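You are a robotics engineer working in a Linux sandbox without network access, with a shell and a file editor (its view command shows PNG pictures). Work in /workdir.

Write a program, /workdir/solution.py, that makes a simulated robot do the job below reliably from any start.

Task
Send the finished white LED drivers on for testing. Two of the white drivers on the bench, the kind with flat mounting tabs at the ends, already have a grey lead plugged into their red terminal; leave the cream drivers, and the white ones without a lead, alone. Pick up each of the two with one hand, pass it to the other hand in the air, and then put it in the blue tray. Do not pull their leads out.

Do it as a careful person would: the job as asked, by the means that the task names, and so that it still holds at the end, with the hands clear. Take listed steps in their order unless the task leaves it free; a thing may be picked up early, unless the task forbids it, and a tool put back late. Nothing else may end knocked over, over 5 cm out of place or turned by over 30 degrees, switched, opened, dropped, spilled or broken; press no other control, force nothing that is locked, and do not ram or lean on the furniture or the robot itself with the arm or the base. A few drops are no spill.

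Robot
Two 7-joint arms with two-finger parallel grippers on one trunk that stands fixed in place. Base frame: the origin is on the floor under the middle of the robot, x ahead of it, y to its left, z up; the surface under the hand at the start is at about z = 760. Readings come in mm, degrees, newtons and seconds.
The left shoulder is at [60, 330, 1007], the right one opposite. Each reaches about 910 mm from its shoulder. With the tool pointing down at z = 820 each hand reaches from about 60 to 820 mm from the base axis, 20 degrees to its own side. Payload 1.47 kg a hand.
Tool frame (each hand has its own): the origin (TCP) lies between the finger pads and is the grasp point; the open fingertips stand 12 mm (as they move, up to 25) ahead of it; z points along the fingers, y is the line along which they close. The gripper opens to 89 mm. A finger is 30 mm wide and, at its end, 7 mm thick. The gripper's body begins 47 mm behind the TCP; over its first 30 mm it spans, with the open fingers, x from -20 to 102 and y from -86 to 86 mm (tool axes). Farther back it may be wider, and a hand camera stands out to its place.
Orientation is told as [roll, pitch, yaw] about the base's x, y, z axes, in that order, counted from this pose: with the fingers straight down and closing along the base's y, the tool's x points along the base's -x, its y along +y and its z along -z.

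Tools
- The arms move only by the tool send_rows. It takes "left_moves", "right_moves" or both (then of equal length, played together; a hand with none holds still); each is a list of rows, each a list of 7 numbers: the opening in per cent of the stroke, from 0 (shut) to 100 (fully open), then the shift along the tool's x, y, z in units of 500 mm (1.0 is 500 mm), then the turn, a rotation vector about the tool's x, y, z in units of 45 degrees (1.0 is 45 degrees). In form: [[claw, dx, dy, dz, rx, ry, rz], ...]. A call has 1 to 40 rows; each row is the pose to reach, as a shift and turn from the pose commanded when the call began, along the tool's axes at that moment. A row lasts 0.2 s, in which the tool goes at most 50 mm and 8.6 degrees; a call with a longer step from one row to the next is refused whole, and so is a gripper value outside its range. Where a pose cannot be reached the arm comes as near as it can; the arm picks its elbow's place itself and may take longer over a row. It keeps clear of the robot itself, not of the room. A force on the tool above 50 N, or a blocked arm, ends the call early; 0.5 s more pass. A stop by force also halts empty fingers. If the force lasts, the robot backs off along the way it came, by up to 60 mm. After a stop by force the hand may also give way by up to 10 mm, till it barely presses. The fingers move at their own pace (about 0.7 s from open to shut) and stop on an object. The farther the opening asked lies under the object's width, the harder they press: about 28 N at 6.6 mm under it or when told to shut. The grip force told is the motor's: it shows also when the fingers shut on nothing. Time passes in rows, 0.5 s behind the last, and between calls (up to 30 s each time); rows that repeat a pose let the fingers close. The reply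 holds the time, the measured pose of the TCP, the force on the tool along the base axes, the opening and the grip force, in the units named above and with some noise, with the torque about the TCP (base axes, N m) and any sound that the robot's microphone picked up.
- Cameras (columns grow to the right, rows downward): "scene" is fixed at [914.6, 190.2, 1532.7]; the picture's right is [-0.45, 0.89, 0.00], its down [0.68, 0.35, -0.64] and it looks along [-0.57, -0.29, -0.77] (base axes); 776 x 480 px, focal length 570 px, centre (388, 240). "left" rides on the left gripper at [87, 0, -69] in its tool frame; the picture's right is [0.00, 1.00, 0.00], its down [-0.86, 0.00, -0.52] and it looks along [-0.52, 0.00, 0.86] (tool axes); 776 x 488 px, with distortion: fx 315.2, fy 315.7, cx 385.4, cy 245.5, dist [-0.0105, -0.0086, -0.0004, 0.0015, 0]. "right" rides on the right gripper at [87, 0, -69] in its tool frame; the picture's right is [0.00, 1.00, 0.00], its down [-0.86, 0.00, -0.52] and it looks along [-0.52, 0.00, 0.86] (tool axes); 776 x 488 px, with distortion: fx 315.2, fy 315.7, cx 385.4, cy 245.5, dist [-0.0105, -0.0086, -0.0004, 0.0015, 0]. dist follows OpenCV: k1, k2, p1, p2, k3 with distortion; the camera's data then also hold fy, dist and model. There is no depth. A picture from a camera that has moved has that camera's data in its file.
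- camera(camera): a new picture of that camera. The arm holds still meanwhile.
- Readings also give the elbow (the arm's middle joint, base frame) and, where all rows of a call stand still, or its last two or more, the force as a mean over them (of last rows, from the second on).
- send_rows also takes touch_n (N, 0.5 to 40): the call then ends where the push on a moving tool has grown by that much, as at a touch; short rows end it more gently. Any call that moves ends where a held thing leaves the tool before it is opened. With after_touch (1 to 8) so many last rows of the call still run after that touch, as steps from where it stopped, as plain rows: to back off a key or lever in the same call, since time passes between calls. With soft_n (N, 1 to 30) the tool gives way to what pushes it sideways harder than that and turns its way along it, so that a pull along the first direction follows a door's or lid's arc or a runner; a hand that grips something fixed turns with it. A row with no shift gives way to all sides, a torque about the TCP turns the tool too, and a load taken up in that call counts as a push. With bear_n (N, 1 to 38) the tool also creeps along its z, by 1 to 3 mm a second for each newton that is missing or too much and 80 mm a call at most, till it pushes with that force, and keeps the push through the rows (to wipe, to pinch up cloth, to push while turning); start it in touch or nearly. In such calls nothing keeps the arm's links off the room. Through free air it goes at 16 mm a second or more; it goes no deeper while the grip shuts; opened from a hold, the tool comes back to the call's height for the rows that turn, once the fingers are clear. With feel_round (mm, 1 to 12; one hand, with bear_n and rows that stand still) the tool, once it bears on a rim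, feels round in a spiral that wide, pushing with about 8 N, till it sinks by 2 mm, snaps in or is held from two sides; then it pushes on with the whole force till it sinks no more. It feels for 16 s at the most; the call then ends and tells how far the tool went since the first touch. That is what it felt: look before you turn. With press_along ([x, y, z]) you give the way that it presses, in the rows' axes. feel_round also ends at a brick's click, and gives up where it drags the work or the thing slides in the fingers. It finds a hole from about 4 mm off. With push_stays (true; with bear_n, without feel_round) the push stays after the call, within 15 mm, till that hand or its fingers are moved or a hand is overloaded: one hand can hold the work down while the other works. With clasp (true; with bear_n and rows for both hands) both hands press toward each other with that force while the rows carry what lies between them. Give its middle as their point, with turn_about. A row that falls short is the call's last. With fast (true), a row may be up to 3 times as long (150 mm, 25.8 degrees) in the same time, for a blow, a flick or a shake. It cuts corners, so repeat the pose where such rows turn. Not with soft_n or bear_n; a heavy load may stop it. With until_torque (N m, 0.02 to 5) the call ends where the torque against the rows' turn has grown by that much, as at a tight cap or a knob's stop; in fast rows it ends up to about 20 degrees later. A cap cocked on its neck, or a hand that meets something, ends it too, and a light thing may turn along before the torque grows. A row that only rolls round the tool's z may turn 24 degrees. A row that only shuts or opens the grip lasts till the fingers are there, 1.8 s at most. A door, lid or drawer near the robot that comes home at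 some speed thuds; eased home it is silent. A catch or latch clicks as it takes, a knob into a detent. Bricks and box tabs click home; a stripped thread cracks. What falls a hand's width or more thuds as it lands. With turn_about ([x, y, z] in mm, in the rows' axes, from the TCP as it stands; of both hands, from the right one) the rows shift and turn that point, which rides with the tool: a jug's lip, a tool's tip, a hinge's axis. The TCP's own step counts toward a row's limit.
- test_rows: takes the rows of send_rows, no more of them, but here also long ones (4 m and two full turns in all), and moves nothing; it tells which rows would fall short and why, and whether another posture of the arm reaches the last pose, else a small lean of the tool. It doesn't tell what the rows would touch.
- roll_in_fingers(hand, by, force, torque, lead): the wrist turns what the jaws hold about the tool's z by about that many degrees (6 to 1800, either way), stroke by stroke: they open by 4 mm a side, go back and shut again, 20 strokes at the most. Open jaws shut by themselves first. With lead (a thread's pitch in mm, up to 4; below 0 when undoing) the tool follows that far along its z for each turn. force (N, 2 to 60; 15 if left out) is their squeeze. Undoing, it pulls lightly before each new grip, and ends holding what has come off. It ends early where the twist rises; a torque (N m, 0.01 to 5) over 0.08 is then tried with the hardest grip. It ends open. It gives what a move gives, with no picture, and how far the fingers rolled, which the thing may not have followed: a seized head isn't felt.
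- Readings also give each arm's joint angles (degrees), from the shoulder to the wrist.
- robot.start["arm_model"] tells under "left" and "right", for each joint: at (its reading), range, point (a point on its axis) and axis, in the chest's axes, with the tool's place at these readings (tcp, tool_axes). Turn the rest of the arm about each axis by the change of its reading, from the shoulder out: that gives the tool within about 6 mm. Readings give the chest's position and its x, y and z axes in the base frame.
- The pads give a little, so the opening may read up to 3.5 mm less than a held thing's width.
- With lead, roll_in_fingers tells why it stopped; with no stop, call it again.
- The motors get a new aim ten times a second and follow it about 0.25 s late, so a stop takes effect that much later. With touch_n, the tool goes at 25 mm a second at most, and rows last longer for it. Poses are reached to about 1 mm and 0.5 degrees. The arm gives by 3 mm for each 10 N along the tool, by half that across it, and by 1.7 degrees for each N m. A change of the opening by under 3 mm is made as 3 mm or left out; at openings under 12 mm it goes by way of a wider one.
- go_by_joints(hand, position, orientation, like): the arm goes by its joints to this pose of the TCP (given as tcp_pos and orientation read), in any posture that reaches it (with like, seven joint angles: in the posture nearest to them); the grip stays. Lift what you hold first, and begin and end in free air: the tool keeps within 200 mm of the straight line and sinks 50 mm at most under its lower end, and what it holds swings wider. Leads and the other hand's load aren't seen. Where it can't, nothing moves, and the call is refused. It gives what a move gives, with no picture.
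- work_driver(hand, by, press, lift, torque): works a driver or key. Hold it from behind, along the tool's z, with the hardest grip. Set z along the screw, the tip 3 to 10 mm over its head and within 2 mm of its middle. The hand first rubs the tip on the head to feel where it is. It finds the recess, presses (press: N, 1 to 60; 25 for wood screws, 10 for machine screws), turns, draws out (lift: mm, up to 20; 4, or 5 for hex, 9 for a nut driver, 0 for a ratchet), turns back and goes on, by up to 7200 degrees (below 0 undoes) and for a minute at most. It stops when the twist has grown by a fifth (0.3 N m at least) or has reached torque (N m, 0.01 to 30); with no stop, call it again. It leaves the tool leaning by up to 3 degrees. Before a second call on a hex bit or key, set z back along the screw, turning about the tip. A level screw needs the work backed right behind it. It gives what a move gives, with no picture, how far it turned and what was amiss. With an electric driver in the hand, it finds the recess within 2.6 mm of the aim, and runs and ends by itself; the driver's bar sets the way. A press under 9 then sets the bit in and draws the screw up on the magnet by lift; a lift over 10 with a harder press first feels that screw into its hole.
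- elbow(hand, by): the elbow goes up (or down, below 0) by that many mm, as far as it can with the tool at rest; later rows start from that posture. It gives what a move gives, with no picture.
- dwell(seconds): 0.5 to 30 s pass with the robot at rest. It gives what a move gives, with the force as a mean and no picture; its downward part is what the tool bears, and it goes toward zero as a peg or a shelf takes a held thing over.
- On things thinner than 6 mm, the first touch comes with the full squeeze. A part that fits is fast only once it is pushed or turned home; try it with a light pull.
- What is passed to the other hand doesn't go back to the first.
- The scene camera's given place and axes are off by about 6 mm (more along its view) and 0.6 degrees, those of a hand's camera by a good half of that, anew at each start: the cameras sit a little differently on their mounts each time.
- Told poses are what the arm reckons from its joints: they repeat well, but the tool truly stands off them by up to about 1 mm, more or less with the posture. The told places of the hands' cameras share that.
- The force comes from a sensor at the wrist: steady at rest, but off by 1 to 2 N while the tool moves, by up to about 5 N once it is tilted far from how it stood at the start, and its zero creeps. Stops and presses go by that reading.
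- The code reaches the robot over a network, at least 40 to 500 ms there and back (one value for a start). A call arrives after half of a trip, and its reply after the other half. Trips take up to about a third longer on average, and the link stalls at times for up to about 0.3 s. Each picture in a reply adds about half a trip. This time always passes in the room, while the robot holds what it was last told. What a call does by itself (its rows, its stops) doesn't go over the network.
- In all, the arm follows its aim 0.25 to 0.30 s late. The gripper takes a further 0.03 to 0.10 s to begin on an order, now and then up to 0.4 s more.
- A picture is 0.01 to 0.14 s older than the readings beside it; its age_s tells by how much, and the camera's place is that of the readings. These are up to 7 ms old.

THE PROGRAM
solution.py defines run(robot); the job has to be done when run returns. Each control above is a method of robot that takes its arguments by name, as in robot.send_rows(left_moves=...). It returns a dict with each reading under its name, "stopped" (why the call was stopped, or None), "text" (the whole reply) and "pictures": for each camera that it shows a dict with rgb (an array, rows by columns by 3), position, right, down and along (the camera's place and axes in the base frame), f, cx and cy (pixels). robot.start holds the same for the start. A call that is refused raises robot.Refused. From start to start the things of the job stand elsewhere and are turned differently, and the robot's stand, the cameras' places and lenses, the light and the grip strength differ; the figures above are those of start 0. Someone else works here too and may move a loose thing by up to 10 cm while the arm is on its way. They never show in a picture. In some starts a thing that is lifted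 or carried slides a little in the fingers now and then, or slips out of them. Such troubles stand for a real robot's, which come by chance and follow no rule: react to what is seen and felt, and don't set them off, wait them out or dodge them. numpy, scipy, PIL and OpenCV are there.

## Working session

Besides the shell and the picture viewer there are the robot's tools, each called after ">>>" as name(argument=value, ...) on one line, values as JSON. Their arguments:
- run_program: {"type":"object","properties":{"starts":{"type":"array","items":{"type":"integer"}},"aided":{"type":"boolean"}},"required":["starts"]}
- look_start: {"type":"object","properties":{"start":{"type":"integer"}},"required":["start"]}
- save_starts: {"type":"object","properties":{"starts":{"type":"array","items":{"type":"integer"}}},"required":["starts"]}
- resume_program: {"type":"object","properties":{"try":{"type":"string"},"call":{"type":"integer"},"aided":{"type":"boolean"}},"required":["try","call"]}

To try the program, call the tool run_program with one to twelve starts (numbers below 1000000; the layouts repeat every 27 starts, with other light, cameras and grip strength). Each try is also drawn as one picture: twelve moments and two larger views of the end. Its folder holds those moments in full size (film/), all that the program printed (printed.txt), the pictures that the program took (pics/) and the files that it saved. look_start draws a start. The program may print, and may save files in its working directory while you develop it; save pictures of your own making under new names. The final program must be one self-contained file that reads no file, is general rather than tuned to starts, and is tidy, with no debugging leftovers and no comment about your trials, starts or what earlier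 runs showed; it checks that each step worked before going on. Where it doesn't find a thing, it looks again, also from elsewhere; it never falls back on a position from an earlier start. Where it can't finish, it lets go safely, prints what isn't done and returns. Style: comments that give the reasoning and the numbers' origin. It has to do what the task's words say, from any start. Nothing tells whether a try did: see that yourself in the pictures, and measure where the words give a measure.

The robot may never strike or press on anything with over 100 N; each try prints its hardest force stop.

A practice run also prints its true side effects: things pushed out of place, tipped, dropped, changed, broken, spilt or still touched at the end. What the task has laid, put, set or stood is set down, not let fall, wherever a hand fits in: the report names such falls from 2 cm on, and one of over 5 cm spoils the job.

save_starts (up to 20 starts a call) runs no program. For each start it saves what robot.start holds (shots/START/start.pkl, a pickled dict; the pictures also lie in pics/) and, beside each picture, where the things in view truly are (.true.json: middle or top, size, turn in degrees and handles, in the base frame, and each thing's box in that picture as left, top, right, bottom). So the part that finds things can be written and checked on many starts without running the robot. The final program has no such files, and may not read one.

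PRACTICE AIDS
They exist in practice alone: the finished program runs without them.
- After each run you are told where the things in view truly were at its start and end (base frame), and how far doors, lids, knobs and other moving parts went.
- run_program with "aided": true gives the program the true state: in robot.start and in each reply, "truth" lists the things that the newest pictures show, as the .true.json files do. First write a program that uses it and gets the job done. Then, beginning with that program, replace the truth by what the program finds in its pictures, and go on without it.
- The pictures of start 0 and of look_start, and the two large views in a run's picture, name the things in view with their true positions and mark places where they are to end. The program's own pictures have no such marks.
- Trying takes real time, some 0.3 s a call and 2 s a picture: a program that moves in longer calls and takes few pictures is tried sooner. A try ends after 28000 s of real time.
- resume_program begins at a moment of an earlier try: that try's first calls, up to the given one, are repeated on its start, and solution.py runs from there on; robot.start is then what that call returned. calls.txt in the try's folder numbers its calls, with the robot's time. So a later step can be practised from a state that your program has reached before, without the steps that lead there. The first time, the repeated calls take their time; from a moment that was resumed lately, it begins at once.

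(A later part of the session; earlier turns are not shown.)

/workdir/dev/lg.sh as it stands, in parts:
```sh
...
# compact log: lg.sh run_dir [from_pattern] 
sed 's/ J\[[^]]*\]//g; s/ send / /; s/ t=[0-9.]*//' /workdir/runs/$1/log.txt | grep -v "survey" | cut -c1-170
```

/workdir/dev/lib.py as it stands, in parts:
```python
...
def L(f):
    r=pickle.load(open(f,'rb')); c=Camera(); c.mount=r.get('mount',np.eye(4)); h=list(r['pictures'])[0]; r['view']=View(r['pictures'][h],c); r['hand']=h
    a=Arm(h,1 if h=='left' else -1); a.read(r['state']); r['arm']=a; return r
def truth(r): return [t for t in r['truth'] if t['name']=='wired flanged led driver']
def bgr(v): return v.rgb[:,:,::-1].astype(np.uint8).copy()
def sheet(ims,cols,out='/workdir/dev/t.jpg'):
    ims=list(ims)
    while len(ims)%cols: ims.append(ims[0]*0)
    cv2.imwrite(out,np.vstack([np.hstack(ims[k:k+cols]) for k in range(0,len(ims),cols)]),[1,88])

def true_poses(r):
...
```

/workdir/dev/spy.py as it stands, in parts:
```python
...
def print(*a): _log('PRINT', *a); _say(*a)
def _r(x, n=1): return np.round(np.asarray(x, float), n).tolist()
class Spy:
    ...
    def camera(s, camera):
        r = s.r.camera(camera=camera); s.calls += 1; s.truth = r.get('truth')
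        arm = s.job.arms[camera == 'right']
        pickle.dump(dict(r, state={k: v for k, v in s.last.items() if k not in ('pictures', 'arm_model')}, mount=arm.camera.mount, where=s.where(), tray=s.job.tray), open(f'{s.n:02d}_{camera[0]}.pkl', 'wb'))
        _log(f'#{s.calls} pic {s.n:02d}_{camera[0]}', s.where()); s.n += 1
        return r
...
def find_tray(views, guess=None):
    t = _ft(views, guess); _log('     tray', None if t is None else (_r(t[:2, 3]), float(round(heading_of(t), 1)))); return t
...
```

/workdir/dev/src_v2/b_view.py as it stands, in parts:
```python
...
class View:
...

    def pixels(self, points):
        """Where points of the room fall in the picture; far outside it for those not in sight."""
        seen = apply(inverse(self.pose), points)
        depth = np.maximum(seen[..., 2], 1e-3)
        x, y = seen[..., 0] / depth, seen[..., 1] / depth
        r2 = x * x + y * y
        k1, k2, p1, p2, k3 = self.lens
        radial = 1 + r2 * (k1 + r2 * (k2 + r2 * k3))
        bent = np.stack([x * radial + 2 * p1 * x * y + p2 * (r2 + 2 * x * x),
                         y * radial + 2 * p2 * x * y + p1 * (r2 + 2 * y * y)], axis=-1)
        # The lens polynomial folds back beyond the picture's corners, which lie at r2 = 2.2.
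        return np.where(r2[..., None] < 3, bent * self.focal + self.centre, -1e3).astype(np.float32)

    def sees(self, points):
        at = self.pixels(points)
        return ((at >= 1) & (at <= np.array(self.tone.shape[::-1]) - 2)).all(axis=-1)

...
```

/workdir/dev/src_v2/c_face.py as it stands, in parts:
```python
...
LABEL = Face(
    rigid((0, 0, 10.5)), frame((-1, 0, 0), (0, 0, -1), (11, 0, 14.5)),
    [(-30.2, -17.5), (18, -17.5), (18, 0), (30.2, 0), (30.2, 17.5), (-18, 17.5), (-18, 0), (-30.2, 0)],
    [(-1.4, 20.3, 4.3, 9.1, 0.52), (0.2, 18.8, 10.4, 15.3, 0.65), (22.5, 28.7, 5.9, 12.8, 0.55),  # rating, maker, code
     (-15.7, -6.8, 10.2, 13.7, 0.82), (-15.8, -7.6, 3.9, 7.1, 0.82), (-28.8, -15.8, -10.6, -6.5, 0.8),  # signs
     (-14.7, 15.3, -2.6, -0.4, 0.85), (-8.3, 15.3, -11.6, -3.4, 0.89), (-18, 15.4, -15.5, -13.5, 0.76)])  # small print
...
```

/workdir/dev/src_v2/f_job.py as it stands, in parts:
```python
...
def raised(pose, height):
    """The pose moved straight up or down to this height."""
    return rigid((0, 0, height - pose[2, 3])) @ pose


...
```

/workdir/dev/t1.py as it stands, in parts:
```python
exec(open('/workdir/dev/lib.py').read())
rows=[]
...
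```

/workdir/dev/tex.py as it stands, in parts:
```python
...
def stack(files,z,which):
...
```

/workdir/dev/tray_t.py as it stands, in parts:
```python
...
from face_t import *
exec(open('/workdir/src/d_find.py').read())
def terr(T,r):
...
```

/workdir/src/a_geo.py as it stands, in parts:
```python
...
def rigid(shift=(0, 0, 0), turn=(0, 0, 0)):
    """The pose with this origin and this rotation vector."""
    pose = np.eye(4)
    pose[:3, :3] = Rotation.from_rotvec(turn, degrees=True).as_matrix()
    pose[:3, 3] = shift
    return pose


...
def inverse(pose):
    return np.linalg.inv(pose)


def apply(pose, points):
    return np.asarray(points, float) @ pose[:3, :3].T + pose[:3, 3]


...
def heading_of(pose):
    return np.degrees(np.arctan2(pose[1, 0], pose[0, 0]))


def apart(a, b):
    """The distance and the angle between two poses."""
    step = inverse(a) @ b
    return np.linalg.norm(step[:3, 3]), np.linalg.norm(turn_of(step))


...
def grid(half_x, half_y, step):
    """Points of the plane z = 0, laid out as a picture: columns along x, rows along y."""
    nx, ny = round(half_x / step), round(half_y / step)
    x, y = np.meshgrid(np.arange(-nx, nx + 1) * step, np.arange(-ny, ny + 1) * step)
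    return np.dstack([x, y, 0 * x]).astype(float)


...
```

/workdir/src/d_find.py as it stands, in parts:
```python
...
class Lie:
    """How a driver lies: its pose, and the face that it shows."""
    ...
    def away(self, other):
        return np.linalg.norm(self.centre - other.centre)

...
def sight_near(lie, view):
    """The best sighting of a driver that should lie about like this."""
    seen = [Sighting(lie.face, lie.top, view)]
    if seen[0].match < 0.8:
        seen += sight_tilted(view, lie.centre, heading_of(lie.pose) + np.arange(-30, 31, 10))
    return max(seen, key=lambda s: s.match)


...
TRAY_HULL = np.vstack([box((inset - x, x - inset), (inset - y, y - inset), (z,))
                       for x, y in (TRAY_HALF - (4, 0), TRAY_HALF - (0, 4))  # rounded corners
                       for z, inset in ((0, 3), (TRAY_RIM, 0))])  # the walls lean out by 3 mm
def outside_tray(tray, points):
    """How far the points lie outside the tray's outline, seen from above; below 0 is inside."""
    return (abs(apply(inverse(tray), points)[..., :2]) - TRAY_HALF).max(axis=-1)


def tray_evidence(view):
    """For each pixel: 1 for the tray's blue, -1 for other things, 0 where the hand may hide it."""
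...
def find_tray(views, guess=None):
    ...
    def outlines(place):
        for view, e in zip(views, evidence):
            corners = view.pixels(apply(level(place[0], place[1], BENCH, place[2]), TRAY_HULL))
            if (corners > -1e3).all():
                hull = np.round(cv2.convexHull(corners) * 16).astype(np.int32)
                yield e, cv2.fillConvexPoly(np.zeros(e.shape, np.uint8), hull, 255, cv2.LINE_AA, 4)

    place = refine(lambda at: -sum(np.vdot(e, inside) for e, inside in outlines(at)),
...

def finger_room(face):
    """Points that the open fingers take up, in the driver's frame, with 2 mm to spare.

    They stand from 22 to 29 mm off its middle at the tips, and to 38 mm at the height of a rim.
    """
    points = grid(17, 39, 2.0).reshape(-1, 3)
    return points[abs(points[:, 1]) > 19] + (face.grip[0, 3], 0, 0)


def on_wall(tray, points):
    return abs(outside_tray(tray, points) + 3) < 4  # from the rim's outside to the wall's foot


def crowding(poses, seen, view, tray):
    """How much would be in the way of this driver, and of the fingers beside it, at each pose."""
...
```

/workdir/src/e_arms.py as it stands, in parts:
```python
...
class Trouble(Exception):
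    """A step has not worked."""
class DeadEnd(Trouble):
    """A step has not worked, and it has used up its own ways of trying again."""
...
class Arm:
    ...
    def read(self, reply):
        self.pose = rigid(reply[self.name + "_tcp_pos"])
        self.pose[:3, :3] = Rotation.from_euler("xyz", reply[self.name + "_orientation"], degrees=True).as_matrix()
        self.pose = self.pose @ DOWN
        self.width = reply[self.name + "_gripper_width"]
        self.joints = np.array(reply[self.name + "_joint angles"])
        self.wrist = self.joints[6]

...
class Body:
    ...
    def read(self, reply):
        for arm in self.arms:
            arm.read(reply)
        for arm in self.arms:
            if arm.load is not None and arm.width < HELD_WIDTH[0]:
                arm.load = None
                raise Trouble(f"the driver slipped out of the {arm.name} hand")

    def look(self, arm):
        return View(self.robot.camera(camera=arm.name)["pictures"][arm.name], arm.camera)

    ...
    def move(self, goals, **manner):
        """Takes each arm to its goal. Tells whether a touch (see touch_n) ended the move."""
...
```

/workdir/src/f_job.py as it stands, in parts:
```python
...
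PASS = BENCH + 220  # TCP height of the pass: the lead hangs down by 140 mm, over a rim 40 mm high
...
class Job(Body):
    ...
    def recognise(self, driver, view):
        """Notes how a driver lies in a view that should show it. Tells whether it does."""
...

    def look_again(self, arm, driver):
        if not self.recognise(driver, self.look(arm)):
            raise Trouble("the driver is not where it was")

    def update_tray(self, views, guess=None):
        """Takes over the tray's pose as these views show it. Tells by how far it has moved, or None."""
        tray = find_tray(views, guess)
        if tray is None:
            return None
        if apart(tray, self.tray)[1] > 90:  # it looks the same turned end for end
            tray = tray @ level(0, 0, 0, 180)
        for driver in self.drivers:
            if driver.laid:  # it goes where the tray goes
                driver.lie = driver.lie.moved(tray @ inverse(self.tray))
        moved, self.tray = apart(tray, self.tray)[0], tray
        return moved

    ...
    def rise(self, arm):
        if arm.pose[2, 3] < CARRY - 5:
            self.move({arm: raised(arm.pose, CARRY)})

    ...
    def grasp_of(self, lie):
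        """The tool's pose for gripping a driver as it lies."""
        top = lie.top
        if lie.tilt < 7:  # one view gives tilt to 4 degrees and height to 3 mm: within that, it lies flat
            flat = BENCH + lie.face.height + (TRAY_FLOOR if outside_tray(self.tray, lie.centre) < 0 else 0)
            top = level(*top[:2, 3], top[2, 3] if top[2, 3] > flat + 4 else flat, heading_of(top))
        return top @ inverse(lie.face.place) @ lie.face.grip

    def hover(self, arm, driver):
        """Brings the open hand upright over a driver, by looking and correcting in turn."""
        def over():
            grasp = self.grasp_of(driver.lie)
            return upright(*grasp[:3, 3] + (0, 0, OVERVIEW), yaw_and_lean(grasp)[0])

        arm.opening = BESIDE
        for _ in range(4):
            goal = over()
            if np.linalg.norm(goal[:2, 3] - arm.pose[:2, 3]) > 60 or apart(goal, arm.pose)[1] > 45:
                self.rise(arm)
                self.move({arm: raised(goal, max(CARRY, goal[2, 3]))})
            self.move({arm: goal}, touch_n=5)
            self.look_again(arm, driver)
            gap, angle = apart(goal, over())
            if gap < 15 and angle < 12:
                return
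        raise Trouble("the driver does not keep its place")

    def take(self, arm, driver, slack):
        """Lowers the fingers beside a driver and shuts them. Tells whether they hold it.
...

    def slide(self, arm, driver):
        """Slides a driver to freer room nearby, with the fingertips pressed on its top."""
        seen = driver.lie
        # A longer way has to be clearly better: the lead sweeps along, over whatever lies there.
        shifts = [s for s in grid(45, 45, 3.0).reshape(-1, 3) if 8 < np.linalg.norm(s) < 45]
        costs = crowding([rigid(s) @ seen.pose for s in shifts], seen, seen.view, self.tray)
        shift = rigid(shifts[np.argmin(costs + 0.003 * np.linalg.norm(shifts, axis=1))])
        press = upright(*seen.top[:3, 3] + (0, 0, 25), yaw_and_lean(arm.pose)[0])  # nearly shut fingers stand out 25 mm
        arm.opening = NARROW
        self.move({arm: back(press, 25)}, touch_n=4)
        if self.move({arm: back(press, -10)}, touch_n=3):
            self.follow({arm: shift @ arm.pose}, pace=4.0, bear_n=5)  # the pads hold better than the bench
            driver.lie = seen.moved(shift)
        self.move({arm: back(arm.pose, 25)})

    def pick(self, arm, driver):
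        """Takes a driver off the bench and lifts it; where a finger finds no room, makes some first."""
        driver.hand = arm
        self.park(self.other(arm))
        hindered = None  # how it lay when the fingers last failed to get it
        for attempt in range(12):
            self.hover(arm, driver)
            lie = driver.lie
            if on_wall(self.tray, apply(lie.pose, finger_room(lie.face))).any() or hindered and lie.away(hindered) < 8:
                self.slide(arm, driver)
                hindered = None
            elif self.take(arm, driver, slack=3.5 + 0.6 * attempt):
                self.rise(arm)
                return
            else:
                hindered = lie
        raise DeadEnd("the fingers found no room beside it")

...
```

```bash
cd /workdir; python3 dev/ev.py 026_start9 127 252 | tr ' ' '\n' | grep "^#" | tr '\n' ' '; echo; grep "tray " runs/026_start5/log.txt | tail -12 | tr -s ' \n' ' '; python3 - <<'E'
exec(open('dev/lib.py').read())
ims=[]
for f in ('026_start5/25_r','026_start5/26_r','026_start5/61_r','026_start9/34_r','026_start9/40_r','026_start6/29_r'):
    r=L('runs/'+f+'.pkl'); im=cv2.resize(bgr(r['view']),None,fx=0.66,fy=0.66); cv2.putText(im,f,(5,15),0,0.5,(0,0,255),1); ims.append(im)
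sheet(ims,3)
E
```

```text
#127slide #128touch #129slide #135slide #136touch #137slide #143slide #144touch #145slide #151slide #152touch #153slide #159slide #160touch #161slide #167slide #168touch #169slide #175slide #176touch #177slide #183slide #184touch #185slide #191slide #192touch #193slide #199slide #200touch #201slide #207slide #208touch #209slide #218touch #220gripw36.0 #228set_down #239gripw35.5 #246hand_over #247hand_over 
 tray ([473.5, -335.9], 72.1) tray None PRINT Setback: the tray is not where it was. #262 t=602.1 send place>view_tray r[473.4,-336.6,950.2][0,-0,162] w36.9 F[0,-0,-1] J[4,-9,-4,129,-1,59,17] tray ([473.6, -335.5], 72.2) tray None PRINT Setback: the tray is not where it was. #268 t=610.8 send place>view_tray r[473.7,-335.9,949.4][0,0,162] w36.4 F[0,-0,-0] J[5,-9,-6,130,-1,59,18] tray ([473.7, -335.8], 72.2) tray ([474.9, -337.7], 73.8) #278 t=623.9 send place>view_tray r[475.2,-337.3,950.4][-0,-0,164] w44.8 F[-0,0,0] J[4,-9,-5,129,0,59,15] tray ([473.7, -335.7], 72.3) 
```

View /workdir/dev/t.jpg

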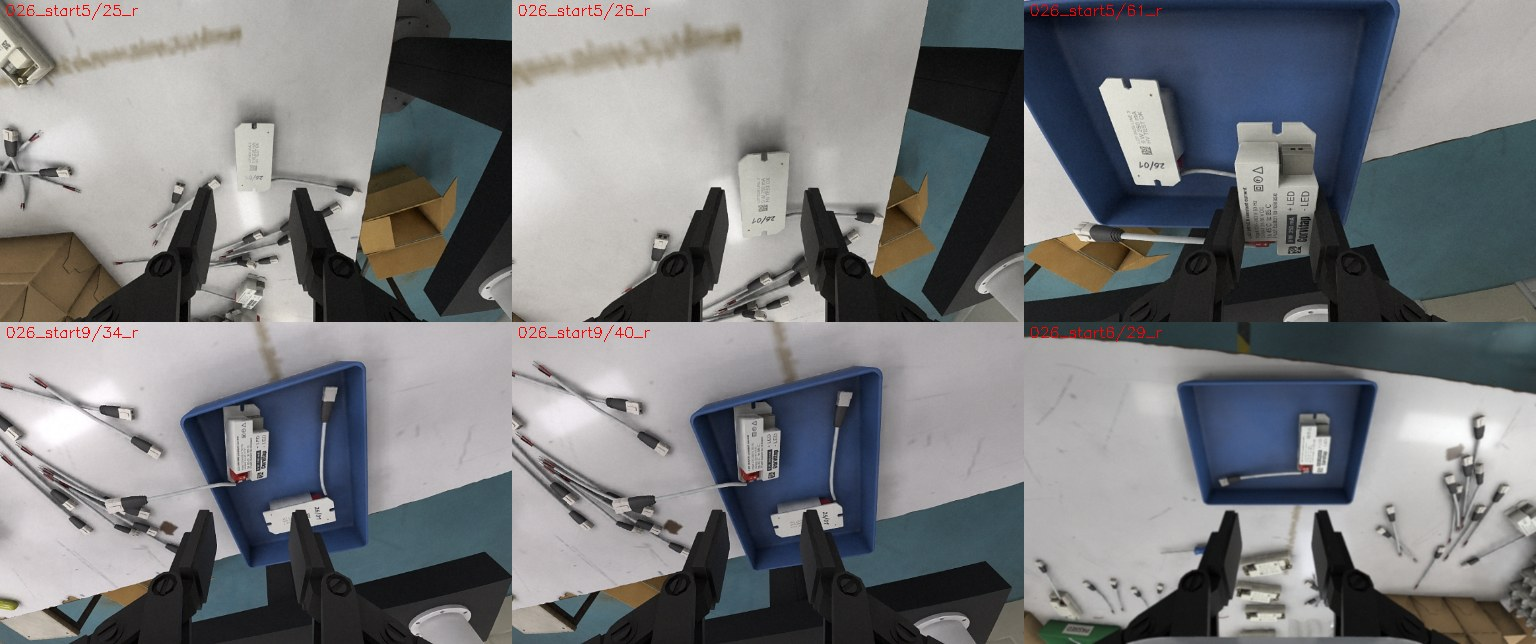

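```bash
cd /workdir; grep -v "seen\|pic" runs/026_start9/log.txt | sed 's/ send / /; s/ t=[0-9.]*//; s/ J\[[^]]*\]//' | awk '/^#(128|129|136|137|144|145|200|201|208|209) /' | cut -c1-110; python3 - <<'E'
exec(open('dev/lib.py').read())
for n in (34,35,36,40,43,44,45):
    r=L(f'runs/026_start9/{n}_r.pkl'); T=r['tray']; c,R=min(true_poses(r),key=lambda p:abs(p[0][2]-782))
    P=np.eye(4);P[:3,:3]=R;P[:3,3]=c; tt=[t for t in r['truth'] if t['name']=='TO TEST tray'][0]['centre']
    print(n,c,round(heading_of(P)),round(np.degrees(np.arccos(R[2,2]))),'tray true',tt,'believed',T[:2,3].round(),round(heading_of(T)),'fingers out',outside_tray(T,apply(P,finger_room(LABEL))).max().round(1))
r=L('runs/026_start5/61_r.pkl'); v=r['view']; e=tray_evidence(v)
corners=v.pixels(apply(r['tray'],TRAY_HULL)); inside=cv2.fillConvexPoly(np.zeros(e.shape,np.uint8),cv2.convexHull(corners).astype(np.int32),255)
band = cv2.dilate(inside, np.ones((27, 27))) > cv2.dilate(inside, np.ones((11, 11)))
print((e[inside>0]>0).sum(),(e[inside>0]<0).sum(),(e[band]>0).sum())
E
```

```text
34 [ 605. -112.  782.] 157 21 tray true [551.0, -136.0, 780.0] believed [ 551. -135.] 174 fingers out -2.6
35 [ 606. -112.  782.] 157 21 tray true [551.0, -135.0, 780.0] believed [ 551. -135.] 174 fingers out -2.5
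36 [ 606. -112.  782.] 157 21 tray true [551.0, -135.0, 780.0] believed [ 551. -135.] 174 fingers out -2.5
40 [ 607. -113.  782.] 159 22 tray true [551.0, -135.0, 780.0] believed [ 551. -135.] 174 fingers out -4.2
43 [ 607. -113.  782.] 160 26 tray true [552.0, -135.0, 780.0] believed [ 551. -135.] 174 fingers out -5.1
44 [ 607. -113.  782.] 160 26 tray true [552.0, -135.0, 780.0] believed [ 551. -135.] 174 fingers out -5.1
45 [ 607. -113.  782.] 162 21 tray true [552.0, -135.0, 780.0] believed [ 551. -135.] 174 fingers out -4.7
134545 26573 0
```

```bash
cd /workdir; sed 's/ send / /; s/ t=[0-9.]*//; s/ J\[[^]]*\]//' runs/026_start9/log.txt | awk '/^#(128|129|136|137|144|145|208|209) /' | cut -c1-90; grep -A1 "pic .* place$" runs/026_start5/log.txt | tr -s ' \n' ' '; python3 - <<'E'
exec(open('dev/lib.py').read())
for f in sorted(glob.glob('runs/026_start5/6[0-7]_r.pkl')):
    r=L(f); v=r['view']
    if r['where']!='place': continue
    corners=v.pixels(apply(r['tray'],TRAY_HULL)); print(f,(corners>-1e3).all(),corners.min(0),corners.max(0), find_tray([v],r['tray']) is not None)
r=L('runs/026_start9/35_r.pkl'); c,R=min(true_poses(r),key=lambda p:abs(p[0][2]-782)); P=np.eye(4);P[:3,:3]=R;P[:3,3]=c
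seen=sight_near(Lie(LABEL,P),r['view']); print(seen.centre,seen.tilt,seen.match)
shifts = [s for s in grid(45, 45, 3.0).reshape(-1, 3) if 8 < np.linalg.norm(s) < 45]
costs = crowding([rigid(s) @ seen.pose for s in shifts], seen, seen.view, r['tray'])+ 0.003 * np.linalg.norm(shifts, axis=1)
for i in np.argsort(costs)[:4]: print(shifts[i],costs[i].round(3))
E
```

```text
#128 pick>slide r[600.7,-115,822.6][0,0,157] w12.7 F[-0,-0,0] ose now lies on the row's li
#129 pick>slide r[585.4,-124.1,815.2][-0,0,157] w12.7 F[-0,0,3] 
#136 pick>slide r[600.2,-115,822.7][0,-0,158] w12.7 F[-0,0,1] ose now lies on the row's li
#137 pick>slide r[588.5,-126.6,814.5][-0,-0,158] w12.7 F[-1,1,3] 
#144 pick>slide r[600.9,-115.5,822.6][0,0,159] w12.7 F[-0,0,0] ose now lies on the row's l
#145 pick>slide r[589.1,-130,813.3][0,0,159] w12.7 F[-0,1,1] 
#208 pick>slide r[604.9,-115.8,822.1][0,0,168] w12.7 F[0,0,2] ose now lies on the row's li
#209 pick>slide r[592.4,-131.9,813.5][0,0,168] w12.7 F[1,1,1] 
#151 pic 41_r place tray ([475.5, -333.1], 69.7) -- #253 pic 61_r place tray None -- #259 pic 63_r place tray None -- #265 pic 65_r place tray None -- #271 pic 67_r place tray ([474.9, -337.7], 73.8) runs/026_start5/61_r.pkl False [-1000. -1000.] [572.0028  346.53162] False
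runs/026_start5/63_r.pkl False [-1000. -1000.] [571.3201  346.55536] False
runs/026_start5/65_r.pkl False [-1000. -1000.] [574.5879 345.7666] False
runs/026_start5/67_r.pkl False [-1000. -1000.] [568.6891  348.59308] True
[ 602.41649248 -111.35175476  775.99031091] 19.63100931614745 0.6481204032897949
[-15.  -9.  -0.] 0.202
[-12.  -9.  -0.] 0.202
[-15. -12.  -0.] 0.204
[-12. -12.  -0.] 0.206
```

```bash
cd /workdir; python3 - <<'E'
p='src/b_view.py'; s=open(p).read()
a=s.index('    def pixels(self'); b=s.index('    def sees(self')
s=s[:a]+'''    def pixels(self, points):
        """Where points of the room fall in the picture; far outside it for those behind the camera."""
        seen = apply(inverse(self.pose), points)
        ideal = seen[..., :2] / np.maximum(seen[..., 2:], 1e-3)
        # The lens polynomial folds back beyond the picture's corners, which lie at r2 = 2.2.
        beyond = np.maximum(np.linalg.norm(ideal, axis=-1, keepdims=True) / 1.7, 1)
        x, y = np.moveaxis(ideal / beyond, -1, 0)
        r2 = x * x + y * y
        k1, k2, p1, p2, k3 = self.lens
        radial = 1 + r2 * (k1 + r2 * (k2 + r2 * k3))
        bent = np.stack([x * radial + 2 * p1 * x * y + p2 * (r2 + 2 * x * x),
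                         y * radial + 2 * p2 * x * y + p1 * (r2 + 2 * y * y)], axis=-1)
        return (bent * np.minimum(beyond, 20) * self.focal + self.centre).astype(np.float32)

'''+s[b:]
open(p,'w').write(s)
p='src/d_find.py'; s=open(p).read()
s=s.replace('''            if (corners > -1e3).all():
                hull = np.round(cv2.convexHull(corners) * 16).astype(np.int32)
                yield e, cv2.fillConvexPoly(np.zeros(e.shape, np.uint8), hull, 255, cv2.LINE_AA, 4)
''','''            hull = np.round(cv2.convexHull(corners) * 16).astype(np.int32)
            yield e, cv2.fillConvexPoly(np.zeros(e.shape, np.uint8), hull, 255, cv2.LINE_AA, 4)
''')
s=s.replace('''def finger_room(face):
    """Points that the open fingers take up, in the driver's frame, with 2 mm to spare.

    They stand from 22 to 29 mm off its middle at the tips, and to 38 mm at the height of a rim.
    """
    points = grid(17, 39, 2.0).reshape(-1, 3)''','''def finger_room(face, tips_only=False):
    """Points that the open fingers take up, in the driver's frame, with 2 mm to spare.

    They stand from 22 to 29 mm off its middle at the tips, and to 38 mm at the height of a rim.
    """
    points = grid(17, 31 if tips_only else 40, 2.0).reshape(-1, 3)''')
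open(p,'w').write(s)
p='src/f_job.py'; s=open(p).read()
a=s.index('    def look_again(self'); b=s.index('    def update_tray(self')
s=s[:a]+'''    def look_again(self, arm, driver):
        """Looks at the driver under the hand; from a second side too, as glare can blind one view."""
        if self.recognise(driver, self.look(arm)):
            return
        here, above = arm.pose, raised(arm.pose, PASS)
        self.move({arm: above})
        self.move({arm: above @ rigid(turn=(0, 0, np.copysign(90, arm.side * arm.wrist)))})
        if not self.recognise(driver, self.look(arm)):
            raise Trouble("the driver is not where it was")
        self.move({arm: above})
        self.move({arm: here}, touch_n=5)

'''+s[b:]
s=s.replace('''        self.look_again(arm, driver)
        grasp = self.grasp_of(driver.lie)
        gap, angle = apart(aim, grasp)''','''        self.recognise(driver, self.look(arm))  # this only refines the aim: touch and grip will tell the rest
        grasp = self.grasp_of(driver.lie)
        gap, angle = apart(aim, grasp)''')
s=s.replace('''    def slide(self, arm, driver):
        """Slides a driver to freer room nearby, with the fingertips pressed on its top."""''','''    def slide(self, arm, driver, least):
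        """Slides a driver to freer room at least this far away, with the fingertips pressed on its top."""''')
s=s.replace("if 8 < np.linalg.norm(s) < 45]","if least < np.linalg.norm(s) < 45]")
a=s.index('        hindered = None  # how it lay'); b=s.index('        raise DeadEnd("the fingers found no room')
s=s[:a]+'''        hindered, slid = None, False  # how it lay when the fingers last failed to get it
        for attempt in range(14):
            self.hover(arm, driver)
            lie = driver.lie
            # Fingertips that went down astride the tray's wall would lift the tray as well.
            cramped = on_wall(self.tray, apply(lie.pose, finger_room(lie.face, tips_only=slid))).any()
            slid = cramped or (hindered is not None and lie.away(hindered) < 8)
            hindered = None if slid else lie
            if slid:
                self.slide(arm, driver, least=6 + 2 * attempt)
            elif self.take(arm, driver, slack=3.5 + 0.5 * attempt):
                self.rise(arm)
                return
'''+s[b:]
open(p,'w').write(s)
E
python3 - <<'E'
exec(open('/workdir/dev/lib.py').read())
for n in (41,61,63,67):
    r=L(f'/workdir/runs/026_start5/{n}_r.pkl'); t=find_tray([r['view']],r['tray']); print(n, t is not None and np.round(apart(t,r['tray']),1))
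known=[]
for f in sorted(glob.glob('/workdir/runs/026_start5/*.pkl')):
    r=L(f); W=[np.array(t['centre']) for t in truth(r)]
    new=[np.array(t['centre']) for t in r['truth'] if t['name']=='lead plug']
    new=[p for p in new if all(np.linalg.norm(p-k)>8 for k in known) and 400<p[0]<700 and -60<p[1]<260]
    known+=new
    if new and int(f[-8:-6])>8: print(f[-8:],r['where'],[p.tolist() for p in new],[w.tolist() for w in W])
E
```

```text
41 [1.1 0.1]
61 [0.3 0.2]
63 [0.7 0.4]
67 [1.8 0.1]
13_r.pkl find_again>survey [[563.0, -1.0, 766.0], [596.0, -10.0, 765.0], [636.0, -5.0, 764.0]] [[593.0, -117.0, 770.0], [582.0, 222.0, 770.0]]
18_r.pkl put_aside [[508.0, 109.0, 957.0]] [[556.0, -1.0, 964.0], [582.0, 222.0, 770.0]]
22_r.pkl find_again>survey [[431.0, 16.0, 768.0], [557.0, 86.0, 764.0], [509.0, 95.0, 765.0]] [[533.0, -49.0, 770.0], [582.0, 222.0, 770.0]]
38_r.pkl pick>hover>look_again [[429.0, 5.0, 768.0]] [[531.0, -61.0, 770.0], [582.0, 222.0, 770.0]]
44_l.pkl pick>take>look_again [[573.0, 129.0, 776.0]] [[485.0, -289.0, 774.0], [582.0, 222.0, 770.0]]
51_r.pkl put_aside [[525.0, 110.0, 956.0]] [[485.0, -289.0, 774.0], [557.0, 0.0, 965.0]]
```

```bash
cd /workdir; cat build.sh; wc -l src/*.py; cat src/a_geo.py src/b_view.py
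```

```text
#!/bin/bash
# ./build.sh [dev files appended...]
cd /workdir; cat src/[a-z]_*.py "$@" > solution.py; python3 -c "import ast;ast.parse(open('/workdir/solution.py').read())" && wc -l solution.py
   83 src/a_geo.py
  130 src/b_view.py
  125 src/c_face.py
  206 src/d_find.py
  185 src/e_arms.py
  444 src/f_job.py
 1173 total
import contextlib
import itertools

import cv2
import numpy as np
from scipy.optimize import least_squares, minimize
from scipy.spatial.transform import Rotation

BENCH = 760.0  # height of the bench top, from the robot's description

# ------------------------------------------------------------------ geometry
# Poses are 4 x 4 matrices in the base frame; lengths are mm and angles degrees.


def rigid(shift=(0, 0, 0), turn=(0, 0, 0)):
    """The pose with this origin and this rotation vector."""
    pose = np.eye(4)
    pose[:3, :3] = Rotation.from_rotvec(turn, degrees=True).as_matrix()
    pose[:3, 3] = shift
    return pose


def frame(x, z, origin=(0, 0, 0)):
    """The pose with these x and z axes and this origin."""
    pose = np.eye(4)
    pose[:3] = np.column_stack([x, np.cross(z, x), z, origin])
    return pose


def level(x, y, z, heading=0.0):
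    """The pose at x, y, z whose z axis points up and whose x axis has this heading."""
    return rigid((x, y, z), (0, 0, heading))


def inverse(pose):
    return np.linalg.inv(pose)


def apply(pose, points):
    return np.asarray(points, float) @ pose[:3, :3].T + pose[:3, 3]


def unit(vectors):
    return vectors / (np.linalg.norm(vectors, axis=-1, keepdims=True) + 1e-12)


def turn_of(pose):
    return Rotation.from_matrix(pose[:3, :3]).as_rotvec(degrees=True)


def heading_of(pose):
    return np.degrees(np.arctan2(pose[1, 0], pose[0, 0]))


def apart(a, b):
    """The distance and the angle between two poses."""
    step = inverse(a) @ b
    return np.linalg.norm(step[:3, 3]), np.linalg.norm(turn_of(step))


def box(xs, ys, zs):
    """The corners of a box."""
    return np.array(list(itertools.product(xs, ys, zs)), float)


def grid(half_x, half_y, step):
    """Points of the plane z = 0, laid out as a picture: columns along x, rows along y."""
    nx, ny = round(half_x / step), round(half_y / step)
    x, y = np.meshgrid(np.arange(-nx, nx + 1) * step, np.arange(-ny, ny + 1) * step)
    return np.dstack([x, y, 0 * x]).astype(float)


def refine(cost, first, steps):
    """The minimum of a cost near a first guess, to 0.2 mm or degrees, begun with steps of this size."""
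    simplex = np.vstack([first, first + np.diag(steps)])
    return minimize(cost, first, method="Nelder-Mead",
                    options={"initial_simplex": simplex, "xatol": 0.2, "fatol": np.inf}).x


def blur(image, sigma):
    return cv2.GaussianBlur(image, (0, 0), sigma)


# ------------------------------------------------------------------ cameras


class View:
    """A picture from a hand's camera, with the geometry that maps the room into it."""

    def __init__(self, picture, camera):
        self.camera = camera
        self.rgb = np.asarray(picture["rgb"], np.float32)
        # On a log scale a contrast does not depend on the light; the 10 tames grain in the dark.
        self.tone = np.log(blur(self.rgb.mean(axis=2), 0.6) + 10)
        self.told = np.eye(4)
        self.told[:3] = np.column_stack([picture[k] for k in ("right", "down", "along", "position")])
        self.focal = np.array([picture["f"], picture.get("fy", picture["f"])], float)
        self.centre = np.array([picture["cx"], picture["cy"]], float)
        self.lens = picture.get("dist", [0] * 5)

    @property
    def pose(self):
        return self.told @ self.camera.mount

    def pixels(self, points):
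        """Where points of the room fall in the picture; far outside it for those behind the camera."""
        seen = apply(inverse(self.pose), points)
        ideal = seen[..., :2] / np.maximum(seen[..., 2:], 1e-3)
        # The lens polynomial folds back beyond the picture's corners, which lie at r2 = 2.2.
        beyond = np.maximum(np.linalg.norm(ideal, axis=-1, keepdims=True) / 1.7, 1)
        x, y = np.moveaxis(ideal / beyond, -1, 0)
        r2 = x * x + y * y
        k1, k2, p1, p2, k3 = self.lens
        radial = 1 + r2 * (k1 + r2 * (k2 + r2 * k3))
        bent = np.stack([x * radial + 2 * p1 * x * y + p2 * (r2 + 2 * x * x),
                         y * radial + 2 * p2 * x * y + p1 * (r2 + 2 * y * y)], axis=-1)
        return (bent * np.minimum(beyond, 20) * self.focal + self.centre).astype(np.float32)

    def sees(self, points):
        at = self.pixels(points)
        return ((at >= 1) & (at <= np.array(self.tone.shape[::-1]) - 2)).all(axis=-1)

    def sample(self, image, points):
        """The values of an image of this view at a grid of points of the room."""
        return cv2.remap(image, self.pixels(points), None, cv2.INTER_LINEAR, borderMode=cv2.BORDER_REPLICATE)

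    def ground(self, height, step):
        """A grid on the level plane at this height, over the part that this view shows well."""
        eye, along = self.pose[:3, 3], self.pose[:3, 2]
        rise = eye[2] - height
        middle = eye + 0.35 * rise * along  # the fingers hide most of what lies farther out
        return apply(level(middle[0], middle[1], height), grid(1.2 * rise, 1.2 * rise, step))


class Camera:
    """A hand's camera, which works out how it sits on its mount.

    Its told place is off by up to 8 mm at the bench, twice the room that the open jaws have
    beside a driver. Marks seen from several poses of the hand show that error: the lines of
    sight to one mark meet only once the mount is right.
    """

    SPREAD = np.array([3.0, 3.0, 3.0, 0.3, 0.3, 0.3])  # of the mount, from the robot's description

    def __init__(self):
        self.mount = np.eye(4)
        self.calibrated = False
        self.pairs = []  # told poses of two views, and the lines of sight to the marks in both

    def calibrate(self, views):
        """Refines the mount from views taken with the tool upright, if they share enough marks."""
        marks = [self._marks(view) for view in views]
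        for (a, spots_a, looks_a), (b, spots_b, looks_b) in itertools.combinations(marks, 2):
            # A mark 20 mm over the bench moves by up to 35 mm from one top view to another.
            near = np.linalg.norm(spots_a[:, None] - spots_b[None], axis=2) < 35
            if not near.any():
                continue
            best = cv2.BFMatcher().knnMatch(looks_a, looks_b, 2, near.astype(np.uint8))
            sure = [m[0] for m in best if len(m) == 2 and m[0].distance < min(250, 0.65 * m[1].distance)]
            if sure:
                self.pairs.append((a.told, apply(inverse(a.pose), spots_a[[m.queryIdx for m in sure]]),
                                   b.told, apply(inverse(b.pose), spots_b[[m.trainIdx for m in sure]])))
        if sum(len(pair[1]) for pair in self.pairs) < 40:
            return

        # Upright views cannot tell how high the camera sits, so that is left out of the fit.
        up = views[-1].told[2, :3]

        def mount(error):
            return rigid(error[:3] - up * (up @ error[:3]), error[3:])

        def misfit(error):  # marks are found to about half a pixel
            return np.concatenate([self._cross(mount(error))[0] / 0.5, error / self.SPREAD])

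        error = np.zeros(6)
        for scale in (8.0, 1.5):  # lenient at first, then hard on false matches
            error = least_squares(misfit, error, bounds=(-5 * self.SPREAD, 5 * self.SPREAD),
                                  loss="cauchy", f_scale=scale, x_scale=self.SPREAD).x

        # The bench tells the height: its stains and scratches are the lowest fifth or so of all marks.
        miss, heights = self._cross(mount(error))
        heights = heights[(abs(miss) < 1) & (abs(heights - BENCH - 10) < 25)]
        if len(heights) >= 25:
            self.mount = rigid(up * (BENCH - np.percentile(heights, 12))) @ mount(error)
            self.calibrated = True

    @staticmethod
    def _marks(view):
        """SIFT marks of the top view: there a mark looks the same from every side."""
        ground = view.ground(BENCH + 5, 1.0)
        top = view.sample(view.tone, ground)
        top = np.clip(128 + 250 * (top - blur(top, 12)), 0, 255).astype(np.uint8)
        sift = cv2.SIFT_create(2500, contrastThreshold=0.02)
        found = sift.detect(top, cv2.erode(view.sees(ground).astype(np.uint8), np.ones((11, 11))))
        found = {mark.pt: mark for mark in found if mark.size < 12}
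        for mark in found.values():
            mark.angle = 0
        found, looks = sift.compute(top, list(found.values()))
        return view, ground[0, 0] + np.reshape([(*mark.pt, 0) for mark in found], (-1, 3)), looks

    def _cross(self, mount):
        """By how many pixels the paired lines of sight miss each other, and at what height."""
        miss, heights = [], []
        for told_a, rays_a, told_b, rays_b in self.pairs:
            a, b = told_a @ mount, told_b @ mount
            u, v, base = unit(rays_a @ a[:3, :3].T), unit(rays_b @ b[:3, :3].T), b[:3, 3] - a[:3, 3]
            across = np.cross(u, v)
            miss.append(315 * (unit(np.cross(base, u)) * v).sum(axis=1))  # focal length 315 px
            reach = (np.cross(base, v) * across).sum(axis=1) / ((across ** 2).sum(axis=1) + 1e-12)
            heights.append(a[2, 3] + reach * u[:, 2])
        return np.concatenate(miss), np.concatenate(heights)
```

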